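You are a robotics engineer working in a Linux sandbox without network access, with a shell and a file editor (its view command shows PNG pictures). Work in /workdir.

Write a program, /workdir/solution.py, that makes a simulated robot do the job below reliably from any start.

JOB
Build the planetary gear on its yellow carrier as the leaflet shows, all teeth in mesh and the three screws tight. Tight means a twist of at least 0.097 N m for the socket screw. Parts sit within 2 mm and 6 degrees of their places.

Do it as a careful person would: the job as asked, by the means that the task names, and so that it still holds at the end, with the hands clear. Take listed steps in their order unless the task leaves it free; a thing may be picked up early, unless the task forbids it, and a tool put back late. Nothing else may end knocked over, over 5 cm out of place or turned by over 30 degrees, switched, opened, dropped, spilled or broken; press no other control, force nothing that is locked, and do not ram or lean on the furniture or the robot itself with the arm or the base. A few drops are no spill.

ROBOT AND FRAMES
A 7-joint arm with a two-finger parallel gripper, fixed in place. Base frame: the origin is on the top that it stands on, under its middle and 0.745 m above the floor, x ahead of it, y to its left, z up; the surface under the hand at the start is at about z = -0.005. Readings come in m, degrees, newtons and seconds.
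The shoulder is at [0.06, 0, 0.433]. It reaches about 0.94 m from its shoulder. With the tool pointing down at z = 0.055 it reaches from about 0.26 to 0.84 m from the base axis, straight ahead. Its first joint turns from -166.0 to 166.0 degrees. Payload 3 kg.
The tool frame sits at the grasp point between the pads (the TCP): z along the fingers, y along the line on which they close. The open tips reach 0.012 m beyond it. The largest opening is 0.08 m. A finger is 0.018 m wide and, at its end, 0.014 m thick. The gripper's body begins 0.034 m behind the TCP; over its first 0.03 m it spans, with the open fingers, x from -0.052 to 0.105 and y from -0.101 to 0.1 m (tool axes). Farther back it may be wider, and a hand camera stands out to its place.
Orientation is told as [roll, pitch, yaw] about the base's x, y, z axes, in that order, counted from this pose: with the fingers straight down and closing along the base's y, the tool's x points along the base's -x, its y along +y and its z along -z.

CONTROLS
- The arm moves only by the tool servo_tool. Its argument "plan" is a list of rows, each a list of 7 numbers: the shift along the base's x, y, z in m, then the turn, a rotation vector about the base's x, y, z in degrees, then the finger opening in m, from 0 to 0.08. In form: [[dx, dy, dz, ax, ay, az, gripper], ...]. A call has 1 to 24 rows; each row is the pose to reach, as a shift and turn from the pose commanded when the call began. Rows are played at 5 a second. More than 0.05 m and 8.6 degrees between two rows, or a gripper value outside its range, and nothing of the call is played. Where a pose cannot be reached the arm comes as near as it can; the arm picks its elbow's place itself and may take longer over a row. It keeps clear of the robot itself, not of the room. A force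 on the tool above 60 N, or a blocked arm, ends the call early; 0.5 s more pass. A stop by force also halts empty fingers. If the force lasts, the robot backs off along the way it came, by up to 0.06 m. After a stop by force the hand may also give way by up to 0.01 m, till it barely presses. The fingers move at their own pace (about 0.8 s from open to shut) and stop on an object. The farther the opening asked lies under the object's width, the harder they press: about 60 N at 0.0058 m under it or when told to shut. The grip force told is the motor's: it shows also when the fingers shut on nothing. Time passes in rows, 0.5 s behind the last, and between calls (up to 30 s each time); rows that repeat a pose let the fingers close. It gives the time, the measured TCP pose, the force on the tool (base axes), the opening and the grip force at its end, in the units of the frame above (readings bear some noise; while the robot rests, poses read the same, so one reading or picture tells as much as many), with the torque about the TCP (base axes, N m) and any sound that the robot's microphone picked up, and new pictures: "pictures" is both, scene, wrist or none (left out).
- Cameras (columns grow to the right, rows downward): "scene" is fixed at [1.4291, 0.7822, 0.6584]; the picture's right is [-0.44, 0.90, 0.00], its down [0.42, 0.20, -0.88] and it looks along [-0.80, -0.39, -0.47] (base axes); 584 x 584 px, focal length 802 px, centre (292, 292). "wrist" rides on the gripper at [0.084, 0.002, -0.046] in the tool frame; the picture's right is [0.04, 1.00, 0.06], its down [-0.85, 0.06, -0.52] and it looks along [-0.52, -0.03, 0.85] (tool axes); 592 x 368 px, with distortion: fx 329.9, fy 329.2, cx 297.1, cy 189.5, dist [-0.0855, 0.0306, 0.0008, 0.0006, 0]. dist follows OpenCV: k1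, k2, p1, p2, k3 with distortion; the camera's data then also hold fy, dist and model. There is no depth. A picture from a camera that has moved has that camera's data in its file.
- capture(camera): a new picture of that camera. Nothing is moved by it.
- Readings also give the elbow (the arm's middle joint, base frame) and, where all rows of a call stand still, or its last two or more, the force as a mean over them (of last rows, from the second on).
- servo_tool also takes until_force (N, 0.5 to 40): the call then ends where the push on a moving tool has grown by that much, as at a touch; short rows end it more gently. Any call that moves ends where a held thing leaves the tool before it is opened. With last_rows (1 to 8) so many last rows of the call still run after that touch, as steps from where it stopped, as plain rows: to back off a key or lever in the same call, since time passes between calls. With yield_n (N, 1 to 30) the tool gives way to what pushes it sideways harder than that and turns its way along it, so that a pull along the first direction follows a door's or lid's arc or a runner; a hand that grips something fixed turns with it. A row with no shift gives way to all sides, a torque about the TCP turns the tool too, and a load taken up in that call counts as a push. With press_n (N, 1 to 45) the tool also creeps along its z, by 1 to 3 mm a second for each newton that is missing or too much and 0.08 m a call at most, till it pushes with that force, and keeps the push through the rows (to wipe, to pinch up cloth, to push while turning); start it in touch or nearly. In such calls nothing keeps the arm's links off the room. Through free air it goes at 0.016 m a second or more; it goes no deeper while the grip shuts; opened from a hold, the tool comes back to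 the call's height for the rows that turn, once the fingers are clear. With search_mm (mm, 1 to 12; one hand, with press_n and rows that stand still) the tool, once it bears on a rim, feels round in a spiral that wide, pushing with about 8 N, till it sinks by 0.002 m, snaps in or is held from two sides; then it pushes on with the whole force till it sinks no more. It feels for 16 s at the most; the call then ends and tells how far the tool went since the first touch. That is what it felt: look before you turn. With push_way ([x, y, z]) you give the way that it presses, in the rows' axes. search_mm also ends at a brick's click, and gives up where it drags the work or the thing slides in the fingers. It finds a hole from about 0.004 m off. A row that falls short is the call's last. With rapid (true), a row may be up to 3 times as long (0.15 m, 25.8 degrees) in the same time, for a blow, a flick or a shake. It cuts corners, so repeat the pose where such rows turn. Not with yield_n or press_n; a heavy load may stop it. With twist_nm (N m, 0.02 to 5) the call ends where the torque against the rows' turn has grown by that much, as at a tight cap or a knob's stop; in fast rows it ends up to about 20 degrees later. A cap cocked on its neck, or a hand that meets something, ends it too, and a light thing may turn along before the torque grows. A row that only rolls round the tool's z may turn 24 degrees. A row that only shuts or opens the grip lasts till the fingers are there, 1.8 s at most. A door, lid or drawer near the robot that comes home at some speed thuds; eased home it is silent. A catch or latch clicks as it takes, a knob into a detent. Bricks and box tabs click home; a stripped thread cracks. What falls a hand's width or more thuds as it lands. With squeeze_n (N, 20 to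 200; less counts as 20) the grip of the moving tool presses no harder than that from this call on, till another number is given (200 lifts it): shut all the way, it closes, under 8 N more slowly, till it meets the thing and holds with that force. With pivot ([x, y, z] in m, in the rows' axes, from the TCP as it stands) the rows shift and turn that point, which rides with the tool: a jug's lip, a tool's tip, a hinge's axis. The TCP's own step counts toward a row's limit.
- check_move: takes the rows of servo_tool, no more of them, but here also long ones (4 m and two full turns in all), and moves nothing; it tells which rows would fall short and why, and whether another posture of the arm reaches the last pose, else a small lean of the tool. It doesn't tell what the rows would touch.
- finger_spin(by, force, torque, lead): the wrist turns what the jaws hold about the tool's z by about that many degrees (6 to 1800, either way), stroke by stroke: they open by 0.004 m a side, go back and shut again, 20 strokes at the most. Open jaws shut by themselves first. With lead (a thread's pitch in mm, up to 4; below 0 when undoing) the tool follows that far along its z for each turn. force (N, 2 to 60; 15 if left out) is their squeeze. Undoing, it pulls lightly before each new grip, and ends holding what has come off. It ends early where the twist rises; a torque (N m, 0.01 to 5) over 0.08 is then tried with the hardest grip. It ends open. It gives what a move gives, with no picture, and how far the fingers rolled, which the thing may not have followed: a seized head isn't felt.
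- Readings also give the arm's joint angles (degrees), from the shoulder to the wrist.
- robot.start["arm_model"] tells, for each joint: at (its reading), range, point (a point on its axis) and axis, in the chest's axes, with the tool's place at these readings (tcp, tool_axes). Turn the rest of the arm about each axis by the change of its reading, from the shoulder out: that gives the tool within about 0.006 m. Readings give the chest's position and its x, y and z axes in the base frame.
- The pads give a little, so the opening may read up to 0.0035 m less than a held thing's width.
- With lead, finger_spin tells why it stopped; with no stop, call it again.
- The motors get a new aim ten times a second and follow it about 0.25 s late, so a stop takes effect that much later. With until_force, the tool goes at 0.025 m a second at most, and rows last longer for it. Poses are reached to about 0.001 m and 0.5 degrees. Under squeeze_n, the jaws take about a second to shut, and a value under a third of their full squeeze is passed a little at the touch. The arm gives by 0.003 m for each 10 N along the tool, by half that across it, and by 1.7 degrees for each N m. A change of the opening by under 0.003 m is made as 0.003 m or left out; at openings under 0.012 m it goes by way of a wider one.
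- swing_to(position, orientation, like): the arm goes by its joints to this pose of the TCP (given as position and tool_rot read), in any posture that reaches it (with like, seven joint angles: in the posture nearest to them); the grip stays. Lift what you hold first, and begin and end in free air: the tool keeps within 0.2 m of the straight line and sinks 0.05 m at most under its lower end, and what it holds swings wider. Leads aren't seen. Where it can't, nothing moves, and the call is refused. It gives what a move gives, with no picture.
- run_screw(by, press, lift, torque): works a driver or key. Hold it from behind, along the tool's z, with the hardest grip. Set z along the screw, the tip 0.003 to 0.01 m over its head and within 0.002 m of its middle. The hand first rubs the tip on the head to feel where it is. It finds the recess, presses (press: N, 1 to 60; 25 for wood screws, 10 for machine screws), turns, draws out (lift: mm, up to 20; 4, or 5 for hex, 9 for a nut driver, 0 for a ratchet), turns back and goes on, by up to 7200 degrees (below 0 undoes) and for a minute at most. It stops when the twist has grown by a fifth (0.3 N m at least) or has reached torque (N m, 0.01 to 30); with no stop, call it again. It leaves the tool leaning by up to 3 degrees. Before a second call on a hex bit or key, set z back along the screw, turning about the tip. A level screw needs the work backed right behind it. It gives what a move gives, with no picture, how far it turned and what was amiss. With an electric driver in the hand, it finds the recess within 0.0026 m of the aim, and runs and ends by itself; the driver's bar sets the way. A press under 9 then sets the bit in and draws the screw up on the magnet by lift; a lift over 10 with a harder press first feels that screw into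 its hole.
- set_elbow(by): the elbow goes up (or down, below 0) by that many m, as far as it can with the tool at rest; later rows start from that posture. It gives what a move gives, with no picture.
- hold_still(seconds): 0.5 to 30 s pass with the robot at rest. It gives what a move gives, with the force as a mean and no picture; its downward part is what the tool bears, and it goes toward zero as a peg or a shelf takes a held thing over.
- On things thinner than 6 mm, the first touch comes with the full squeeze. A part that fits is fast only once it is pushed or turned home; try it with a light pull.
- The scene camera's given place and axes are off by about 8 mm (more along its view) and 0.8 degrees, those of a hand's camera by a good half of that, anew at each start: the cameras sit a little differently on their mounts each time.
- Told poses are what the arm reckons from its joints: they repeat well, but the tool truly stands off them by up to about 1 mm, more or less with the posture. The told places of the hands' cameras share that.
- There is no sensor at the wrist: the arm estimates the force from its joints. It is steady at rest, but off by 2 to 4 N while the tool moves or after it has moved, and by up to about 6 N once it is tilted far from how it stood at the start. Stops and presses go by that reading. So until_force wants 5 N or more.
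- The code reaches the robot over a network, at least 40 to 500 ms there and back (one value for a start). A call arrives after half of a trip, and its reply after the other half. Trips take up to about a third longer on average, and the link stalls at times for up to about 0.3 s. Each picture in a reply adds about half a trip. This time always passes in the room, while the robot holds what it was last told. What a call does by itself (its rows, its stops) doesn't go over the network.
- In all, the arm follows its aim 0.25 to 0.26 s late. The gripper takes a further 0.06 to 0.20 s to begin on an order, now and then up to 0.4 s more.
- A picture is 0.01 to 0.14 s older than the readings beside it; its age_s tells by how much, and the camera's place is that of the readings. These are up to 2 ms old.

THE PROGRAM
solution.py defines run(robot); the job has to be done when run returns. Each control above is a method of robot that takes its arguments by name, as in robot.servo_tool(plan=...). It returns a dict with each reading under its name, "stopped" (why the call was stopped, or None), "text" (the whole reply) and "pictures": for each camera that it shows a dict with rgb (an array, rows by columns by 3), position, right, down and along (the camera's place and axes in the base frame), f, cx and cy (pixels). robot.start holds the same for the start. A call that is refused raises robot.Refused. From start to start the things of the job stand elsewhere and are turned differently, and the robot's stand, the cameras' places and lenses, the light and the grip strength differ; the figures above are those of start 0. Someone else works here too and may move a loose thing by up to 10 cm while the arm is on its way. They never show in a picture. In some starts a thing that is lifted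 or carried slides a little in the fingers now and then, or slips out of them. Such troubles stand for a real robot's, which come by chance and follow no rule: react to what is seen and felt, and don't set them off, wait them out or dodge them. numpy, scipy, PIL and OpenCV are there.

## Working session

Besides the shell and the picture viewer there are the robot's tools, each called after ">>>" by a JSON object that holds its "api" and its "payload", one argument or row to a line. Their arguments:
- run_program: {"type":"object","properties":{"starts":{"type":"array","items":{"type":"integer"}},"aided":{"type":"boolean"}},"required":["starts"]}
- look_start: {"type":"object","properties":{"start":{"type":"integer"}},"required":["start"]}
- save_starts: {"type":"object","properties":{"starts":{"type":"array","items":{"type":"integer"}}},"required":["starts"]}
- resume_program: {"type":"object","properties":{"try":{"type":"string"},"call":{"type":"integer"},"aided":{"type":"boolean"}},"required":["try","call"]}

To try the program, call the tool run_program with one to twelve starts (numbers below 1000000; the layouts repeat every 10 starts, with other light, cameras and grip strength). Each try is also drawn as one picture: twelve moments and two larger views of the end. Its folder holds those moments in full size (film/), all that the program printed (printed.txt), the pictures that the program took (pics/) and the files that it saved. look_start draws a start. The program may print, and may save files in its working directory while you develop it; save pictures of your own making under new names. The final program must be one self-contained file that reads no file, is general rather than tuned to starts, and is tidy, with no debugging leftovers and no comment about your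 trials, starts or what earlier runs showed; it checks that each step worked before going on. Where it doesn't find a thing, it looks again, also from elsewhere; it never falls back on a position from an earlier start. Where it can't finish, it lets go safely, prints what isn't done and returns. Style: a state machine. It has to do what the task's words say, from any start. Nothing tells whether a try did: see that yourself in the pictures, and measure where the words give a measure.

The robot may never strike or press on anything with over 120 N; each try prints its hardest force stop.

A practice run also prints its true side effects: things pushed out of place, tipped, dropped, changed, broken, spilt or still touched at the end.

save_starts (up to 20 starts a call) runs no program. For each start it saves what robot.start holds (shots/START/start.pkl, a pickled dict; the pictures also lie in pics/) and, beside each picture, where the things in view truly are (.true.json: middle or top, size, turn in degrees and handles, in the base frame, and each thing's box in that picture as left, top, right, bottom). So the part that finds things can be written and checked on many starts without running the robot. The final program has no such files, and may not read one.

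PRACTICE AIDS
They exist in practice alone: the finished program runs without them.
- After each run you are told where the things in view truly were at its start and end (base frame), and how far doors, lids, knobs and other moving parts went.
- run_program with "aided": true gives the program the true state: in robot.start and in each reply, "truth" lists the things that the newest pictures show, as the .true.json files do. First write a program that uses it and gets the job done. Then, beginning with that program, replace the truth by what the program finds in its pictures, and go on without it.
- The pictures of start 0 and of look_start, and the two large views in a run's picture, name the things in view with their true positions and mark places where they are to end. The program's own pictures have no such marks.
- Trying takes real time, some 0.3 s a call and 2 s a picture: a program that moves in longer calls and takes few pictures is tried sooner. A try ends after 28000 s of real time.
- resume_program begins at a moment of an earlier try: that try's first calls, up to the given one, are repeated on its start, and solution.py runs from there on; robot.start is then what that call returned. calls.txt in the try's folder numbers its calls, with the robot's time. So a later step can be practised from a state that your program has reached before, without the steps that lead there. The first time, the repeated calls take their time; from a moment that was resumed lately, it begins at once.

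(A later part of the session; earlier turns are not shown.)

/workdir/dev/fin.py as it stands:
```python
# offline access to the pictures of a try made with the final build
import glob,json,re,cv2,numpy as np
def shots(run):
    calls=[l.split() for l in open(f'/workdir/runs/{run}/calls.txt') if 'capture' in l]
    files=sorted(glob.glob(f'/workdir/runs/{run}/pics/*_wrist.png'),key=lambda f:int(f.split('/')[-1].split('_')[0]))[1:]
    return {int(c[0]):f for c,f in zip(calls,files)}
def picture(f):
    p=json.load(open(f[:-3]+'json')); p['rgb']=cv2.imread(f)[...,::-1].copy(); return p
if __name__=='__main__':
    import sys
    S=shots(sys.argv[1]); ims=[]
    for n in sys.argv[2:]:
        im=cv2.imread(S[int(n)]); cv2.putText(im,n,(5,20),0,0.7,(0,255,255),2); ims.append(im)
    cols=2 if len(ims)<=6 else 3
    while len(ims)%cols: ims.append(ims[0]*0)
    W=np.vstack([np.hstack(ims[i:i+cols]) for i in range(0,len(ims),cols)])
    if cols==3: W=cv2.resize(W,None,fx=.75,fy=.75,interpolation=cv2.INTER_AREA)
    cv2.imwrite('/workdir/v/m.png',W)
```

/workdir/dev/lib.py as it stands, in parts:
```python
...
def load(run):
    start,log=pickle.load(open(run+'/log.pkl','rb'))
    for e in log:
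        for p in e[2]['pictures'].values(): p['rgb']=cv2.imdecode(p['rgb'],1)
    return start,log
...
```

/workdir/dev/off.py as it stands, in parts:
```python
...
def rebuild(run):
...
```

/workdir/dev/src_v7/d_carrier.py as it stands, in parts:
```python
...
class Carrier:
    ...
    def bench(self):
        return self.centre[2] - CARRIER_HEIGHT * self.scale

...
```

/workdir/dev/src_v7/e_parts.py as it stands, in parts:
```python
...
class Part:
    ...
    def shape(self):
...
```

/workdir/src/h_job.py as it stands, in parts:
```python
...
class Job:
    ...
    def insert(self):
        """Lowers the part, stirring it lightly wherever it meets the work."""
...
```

View /workdir/v/ends.png

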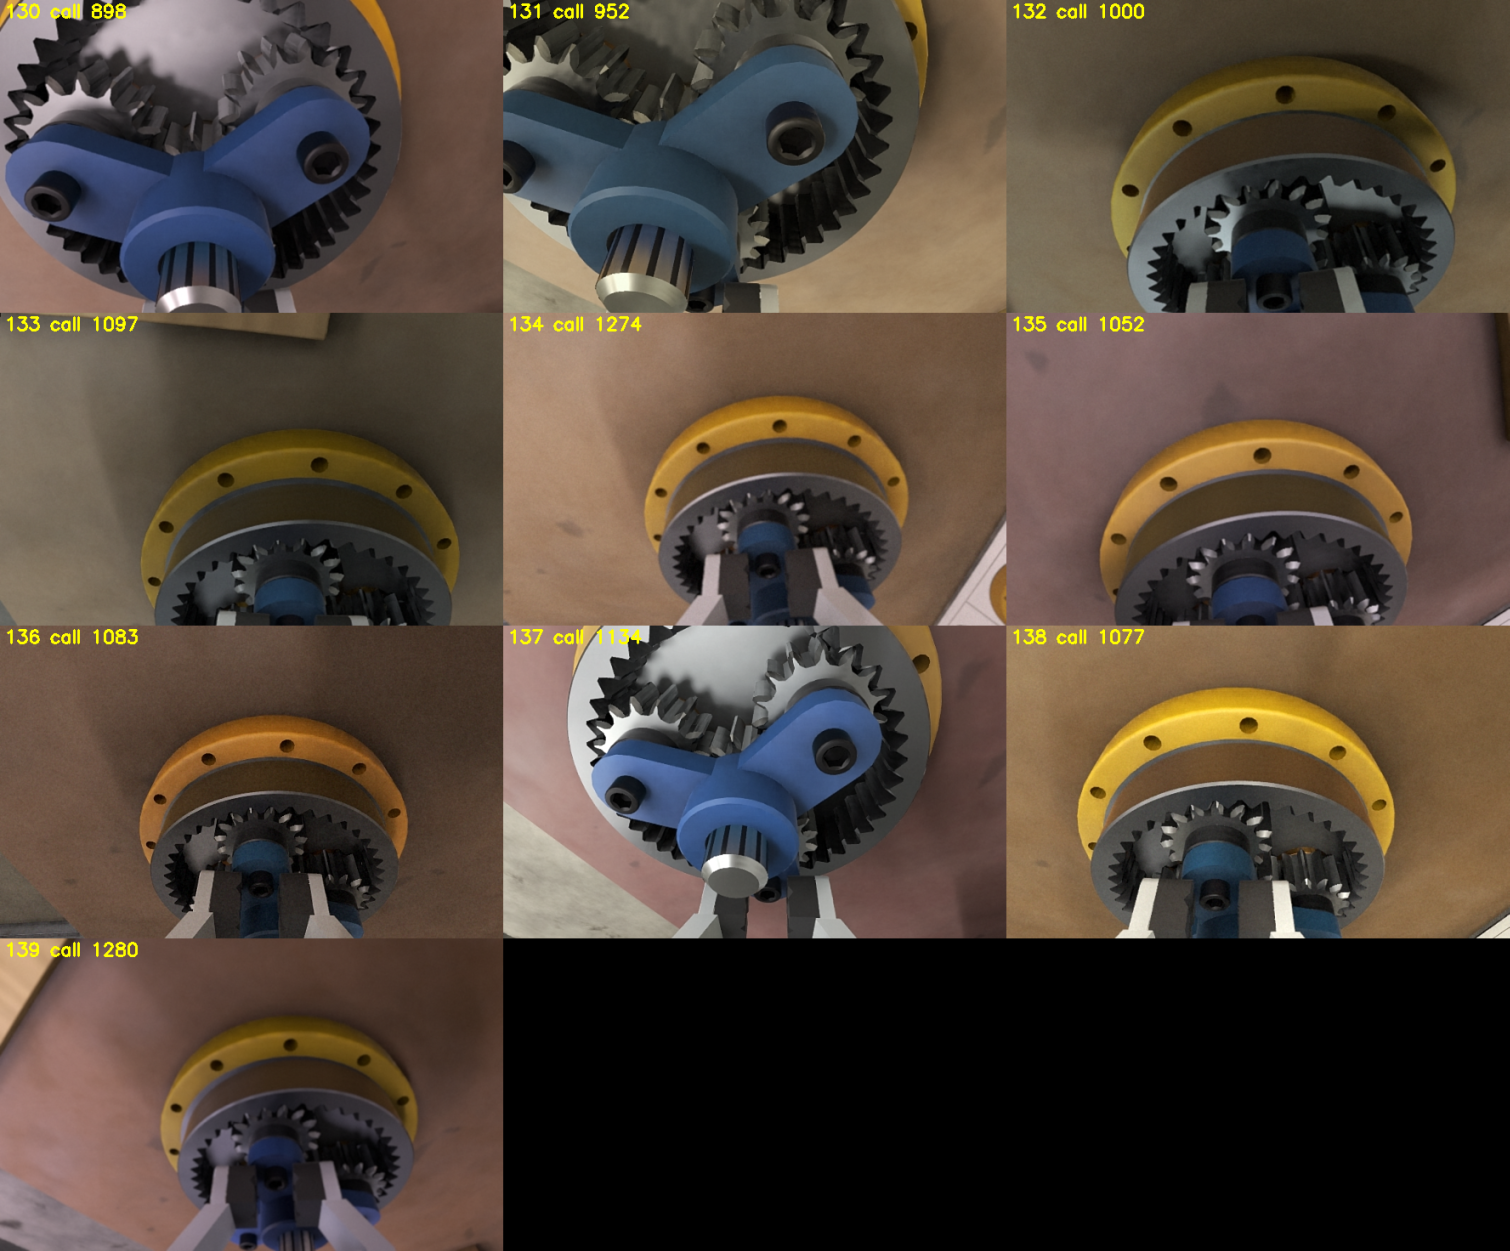

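```bash
cd /workdir && python3 - <<'E'
import cv2, numpy as np, sys
sys.path.insert(0,'dev')
from fin import shots
ev={133:[(309,319,330),(580,583,591)],134:[(427,430,444),(561,564,586),(619,622,638),(665,668,730),(867,870,884)],136:[(115,126,135),(479,482,498)],137:[(217,220,236),(504,519,528)],138:[(616,626,693)],139:[(320,323,340),(379,382,397),(436,439,450),(562,565,582),(624,627,644)]}
rows=[]
for s,L in ev.items():
    S=shots(f'072_start{s}')
    for e in L:
        r=[]
        for n in e:
            im=cv2.imread(S[n]); cv2.putText(im,f'{s}:{n}',(5,30),0,1.1,(0,255,255),3); r.append(cv2.resize(im,None,fx=.5,fy=.5,interpolation=cv2.INTER_AREA))
        rows.append(np.hstack(r))
while len(rows)%2: rows.append(rows[0]*0)
h=len(rows)//2
sep=np.full((rows[0].shape[0]*h,12,3),255,np.uint8)
cv2.imwrite('v/ev.png',np.hstack([np.vstack(rows[:h]),sep,np.vstack(rows[h:])]))
E
head -c 600 shots/130/pics/000_scene.true.json; echo; head -5 runs/072_start132/calls.txt
```

```text
{"time_s": 0.0, "things": [{"name": "thrust washer", "centre": [0.55, 0.44, 0.015], "size": [0.032, 0.032, 0.004], "yaw": 28.0, "tilt": 0, "foot_top_z": [0.012, 0.017], "box": [338, 388, 360, 399]}, {"name": "thrust washer", "centre": [0.554, 0.387, 0.015], "size": [0.032, 0.032, 0.004], "yaw": -168.0, "tilt": 0, "foot_top_z": [0.012, 0.017], "box": [302, 386, 324, 397]}, {"name": "thrust washer", "centre": [0.56, 0.333, 0.015], "size": [0.032, 0.032, 0.004], "yaw": 165.0, "tilt": 0, "foot_top_z": [0.012, 0.017], "box": [266, 384, 288, 395]}, {"name": "needle bearing", "centre": [0.615, 0.455,
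1 0.3 s check_move
2 1.9 s servo_tool
3 2.0 s check_move
4 4.9 s servo_tool
5 5.0 s capture
```

View /workdir/v/ev.png

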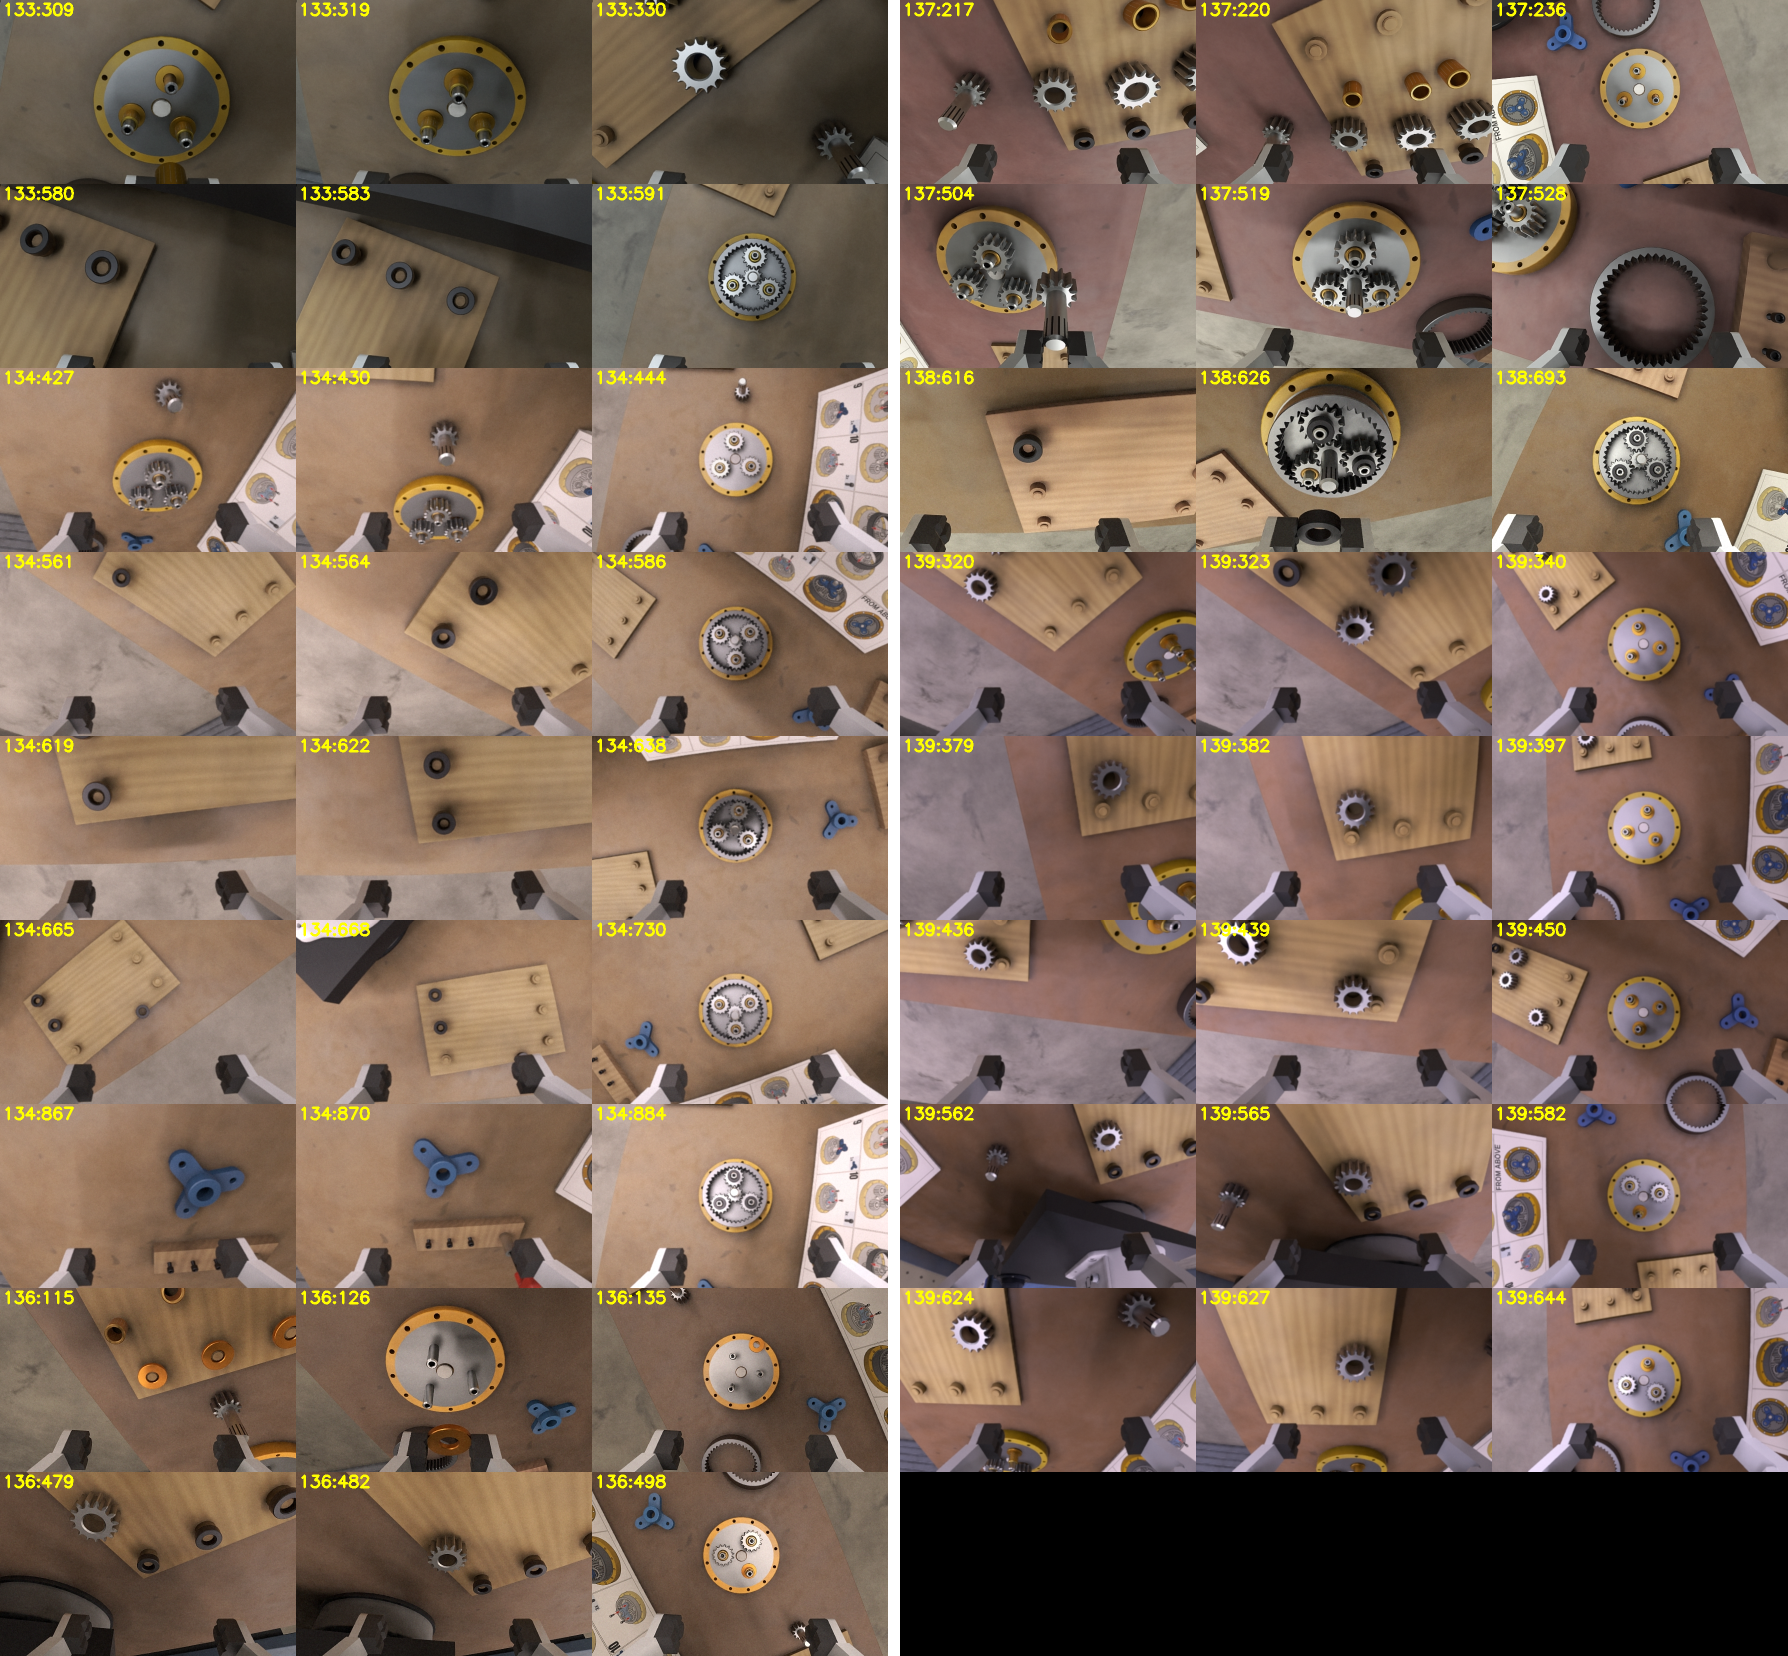

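```bash
cd /workdir && python3 - <<'E'
import json, glob, numpy as np
end={130:([0.438,0.254],-179),131:([.257,-.436],-48),132:([.305,.432],120),133:([.517,.071],-20),134:([.458,.319],29),135:([.569,-.081],47),136:([.538,.124],13),137:([.325,.274],-162),138:([.476,.099],50),139:([.425,.391],-2)}
for s in end:
    got=None
    for f in glob.glob(f'shots/{s}/pics/*.true.json'):
        T=json.load(open(f))
        for v in T.values():
            if isinstance(v,list):
                for t in v:
                    if isinstance(t,dict) and 'carrier' in t.get('name',''): got=t
    if got: print(s,'shift mm',np.round(np.hypot(*(np.array(got['centre'][:2])-end[s][0]))*1000,1),'turn',(end[s][1]-got['yaw']+180)%360-180)
    else: print(s,'carrier not listed')
E
cmp solution.py runs/072_start130/solution.py && echo "solution.py is the tested file"
```

```text
130 carrier not listed
131 carrier not listed
132 carrier not listed
133 carrier not listed
134 carrier not listed
135 carrier not listed
136 carrier not listed
137 carrier not listed
138 carrier not listed
139 carrier not listed
solution.py is the tested file
```

```bash
cd /workdir && cat dev/ro3.py | head -30; python3 - <<'E'
import pickle, sys, numpy as np
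sys.path[:0]=['/workdir','/workdir/dev']
import solution
end={130:([0.438,0.254],-179),131:([.257,-.436],-48),132:([.305,.432],120),133:([.517,.071],-20),134:([.458,.319],29),135:([.569,-.081],47),136:([.538,.124],13),137:([.325,.274],-162),138:([.476,.099],50),139:([.425,.391],-2)}
for s in end:
    c=pickle.load(open(f'runs/072_start{s}/cal.pkl','rb'))
    car=[x for x in (c if isinstance(c,(tuple,list)) else [c]) if hasattr(x,'turn')][0]
    print(s,'shift mm',np.round(np.hypot(*(car.centre[:2]-end[s][0]))*1000,1),'turn0',round(float(car.turn),2),'end',end[s][1])
E
```

```text
from off import *
import lib,re
lib.NOTE=lambda *a:None
for n in sys.argv[2:]:
    run=f'{sys.argv[1]}_start{n}'
    j,K,view,pose=rebuild(run); b=j.bench; c=b.carrier
    L=[l.split() for l in open(f'../runs/{run}/calls.txt') if l[0].isdigit()]
    T={int(l[0]):float(l[1]) for l in L}; pat={}; s=''
    for l in L:
        if l[3]=='capture': pat[int(l[0])]=s; s=''
        else: s+={'servo_tool':'m','check_move':'?','swing_to':'S','set_elbow':''}[l[3]]
    first=[k for k in K if re.match(r'm(\?+(m?S\?+)*m{3,5}){3}\?',pat[k])][0]
    out=[]; i=K.index(first)
    while True:
        k=K[i]; v=view(k,0.0); c=locate_carrier(v,c,0.13) or c
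        out.append('%d:%.1f %s'%(k,np.linalg.norm(ring_offset(v,c))/MM,'' if k==first else [round(T[q]-T[q-1],1) for q in range(K[i-1]+2,k-2)])); i+=1
        if not re.match(r'\?m{4,}\?',pat[K[i]]): break
    late=[]
    for k in K[i:]:
        p=pose(k); v=view(k); d=np.linalg.norm(v.place-c.centre); px=v.pixels(c.centre[None])[0]
        if 0.17<d<0.34 and 120<px[0]<470 and 60<px[1]<300 and abs(p[4])<2:
            f=locate_carrier(v,c,0.04)
            if f: c=f; late.append(ring_offset(v,c)[:2]/MM)
    print(n,*out,'| later mean %.1f, last %.1f'%(np.linalg.norm(np.mean(late,0)),np.linalg.norm(late[-1])),flush=True)Traceback (most recent call last):
  File "<stdin>", line 7, in <module>
IndexError: list index out of range
```

```bash
cd /workdir/dev && timeout 200 python3 - <<'E'
from off import *
import lib
lib.NOTE=lambda *a:None
end={130:([0.438,0.254],-179),131:([.257,-.436],-48),132:([.305,.432],120),133:([.517,.071],-20),134:([.458,.319],29),135:([.569,-.081],47),136:([.538,.124],13),137:([.325,.274],-162),138:([.476,.099],50),139:([.425,.391],-2)}
for s in end:
    j,K,view,pose=rebuild(f'072_start{s}'); c=j.bench.carrier
    print(s,'shift mm',np.round(np.hypot(*(c.centre[:2]-end[s][0]))*1000,1),'turn0',round(float(c.turn),1),'turned by',round((end[s][1]+90-float(c.turn)+60)%120-60,1))
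E
```

```text
130 shift mm 1.6 turn0 -69.6 turned by -19.4
131 shift mm 0.8 turn0 42.0 turned by -0.0
132 shift mm 1.5 turn0 -29.7 turned by -0.3
133 shift mm 4.2 turn0 -49.5 turned by -0.5
134 shift mm 1.1 turn0 -1.7 turned by 0.7
135 shift mm 1.1 turn0 16.5 turned by 0.5
136 shift mm 0.6 turn0 -16.4 turned by -0.6
137 shift mm 0.7 turn0 -71.0 turned by -1.0
138 shift mm 1.4 turn0 20.3 turned by -0.3
139 shift mm 0.3 turn0 -32.1 turned by 0.1
```

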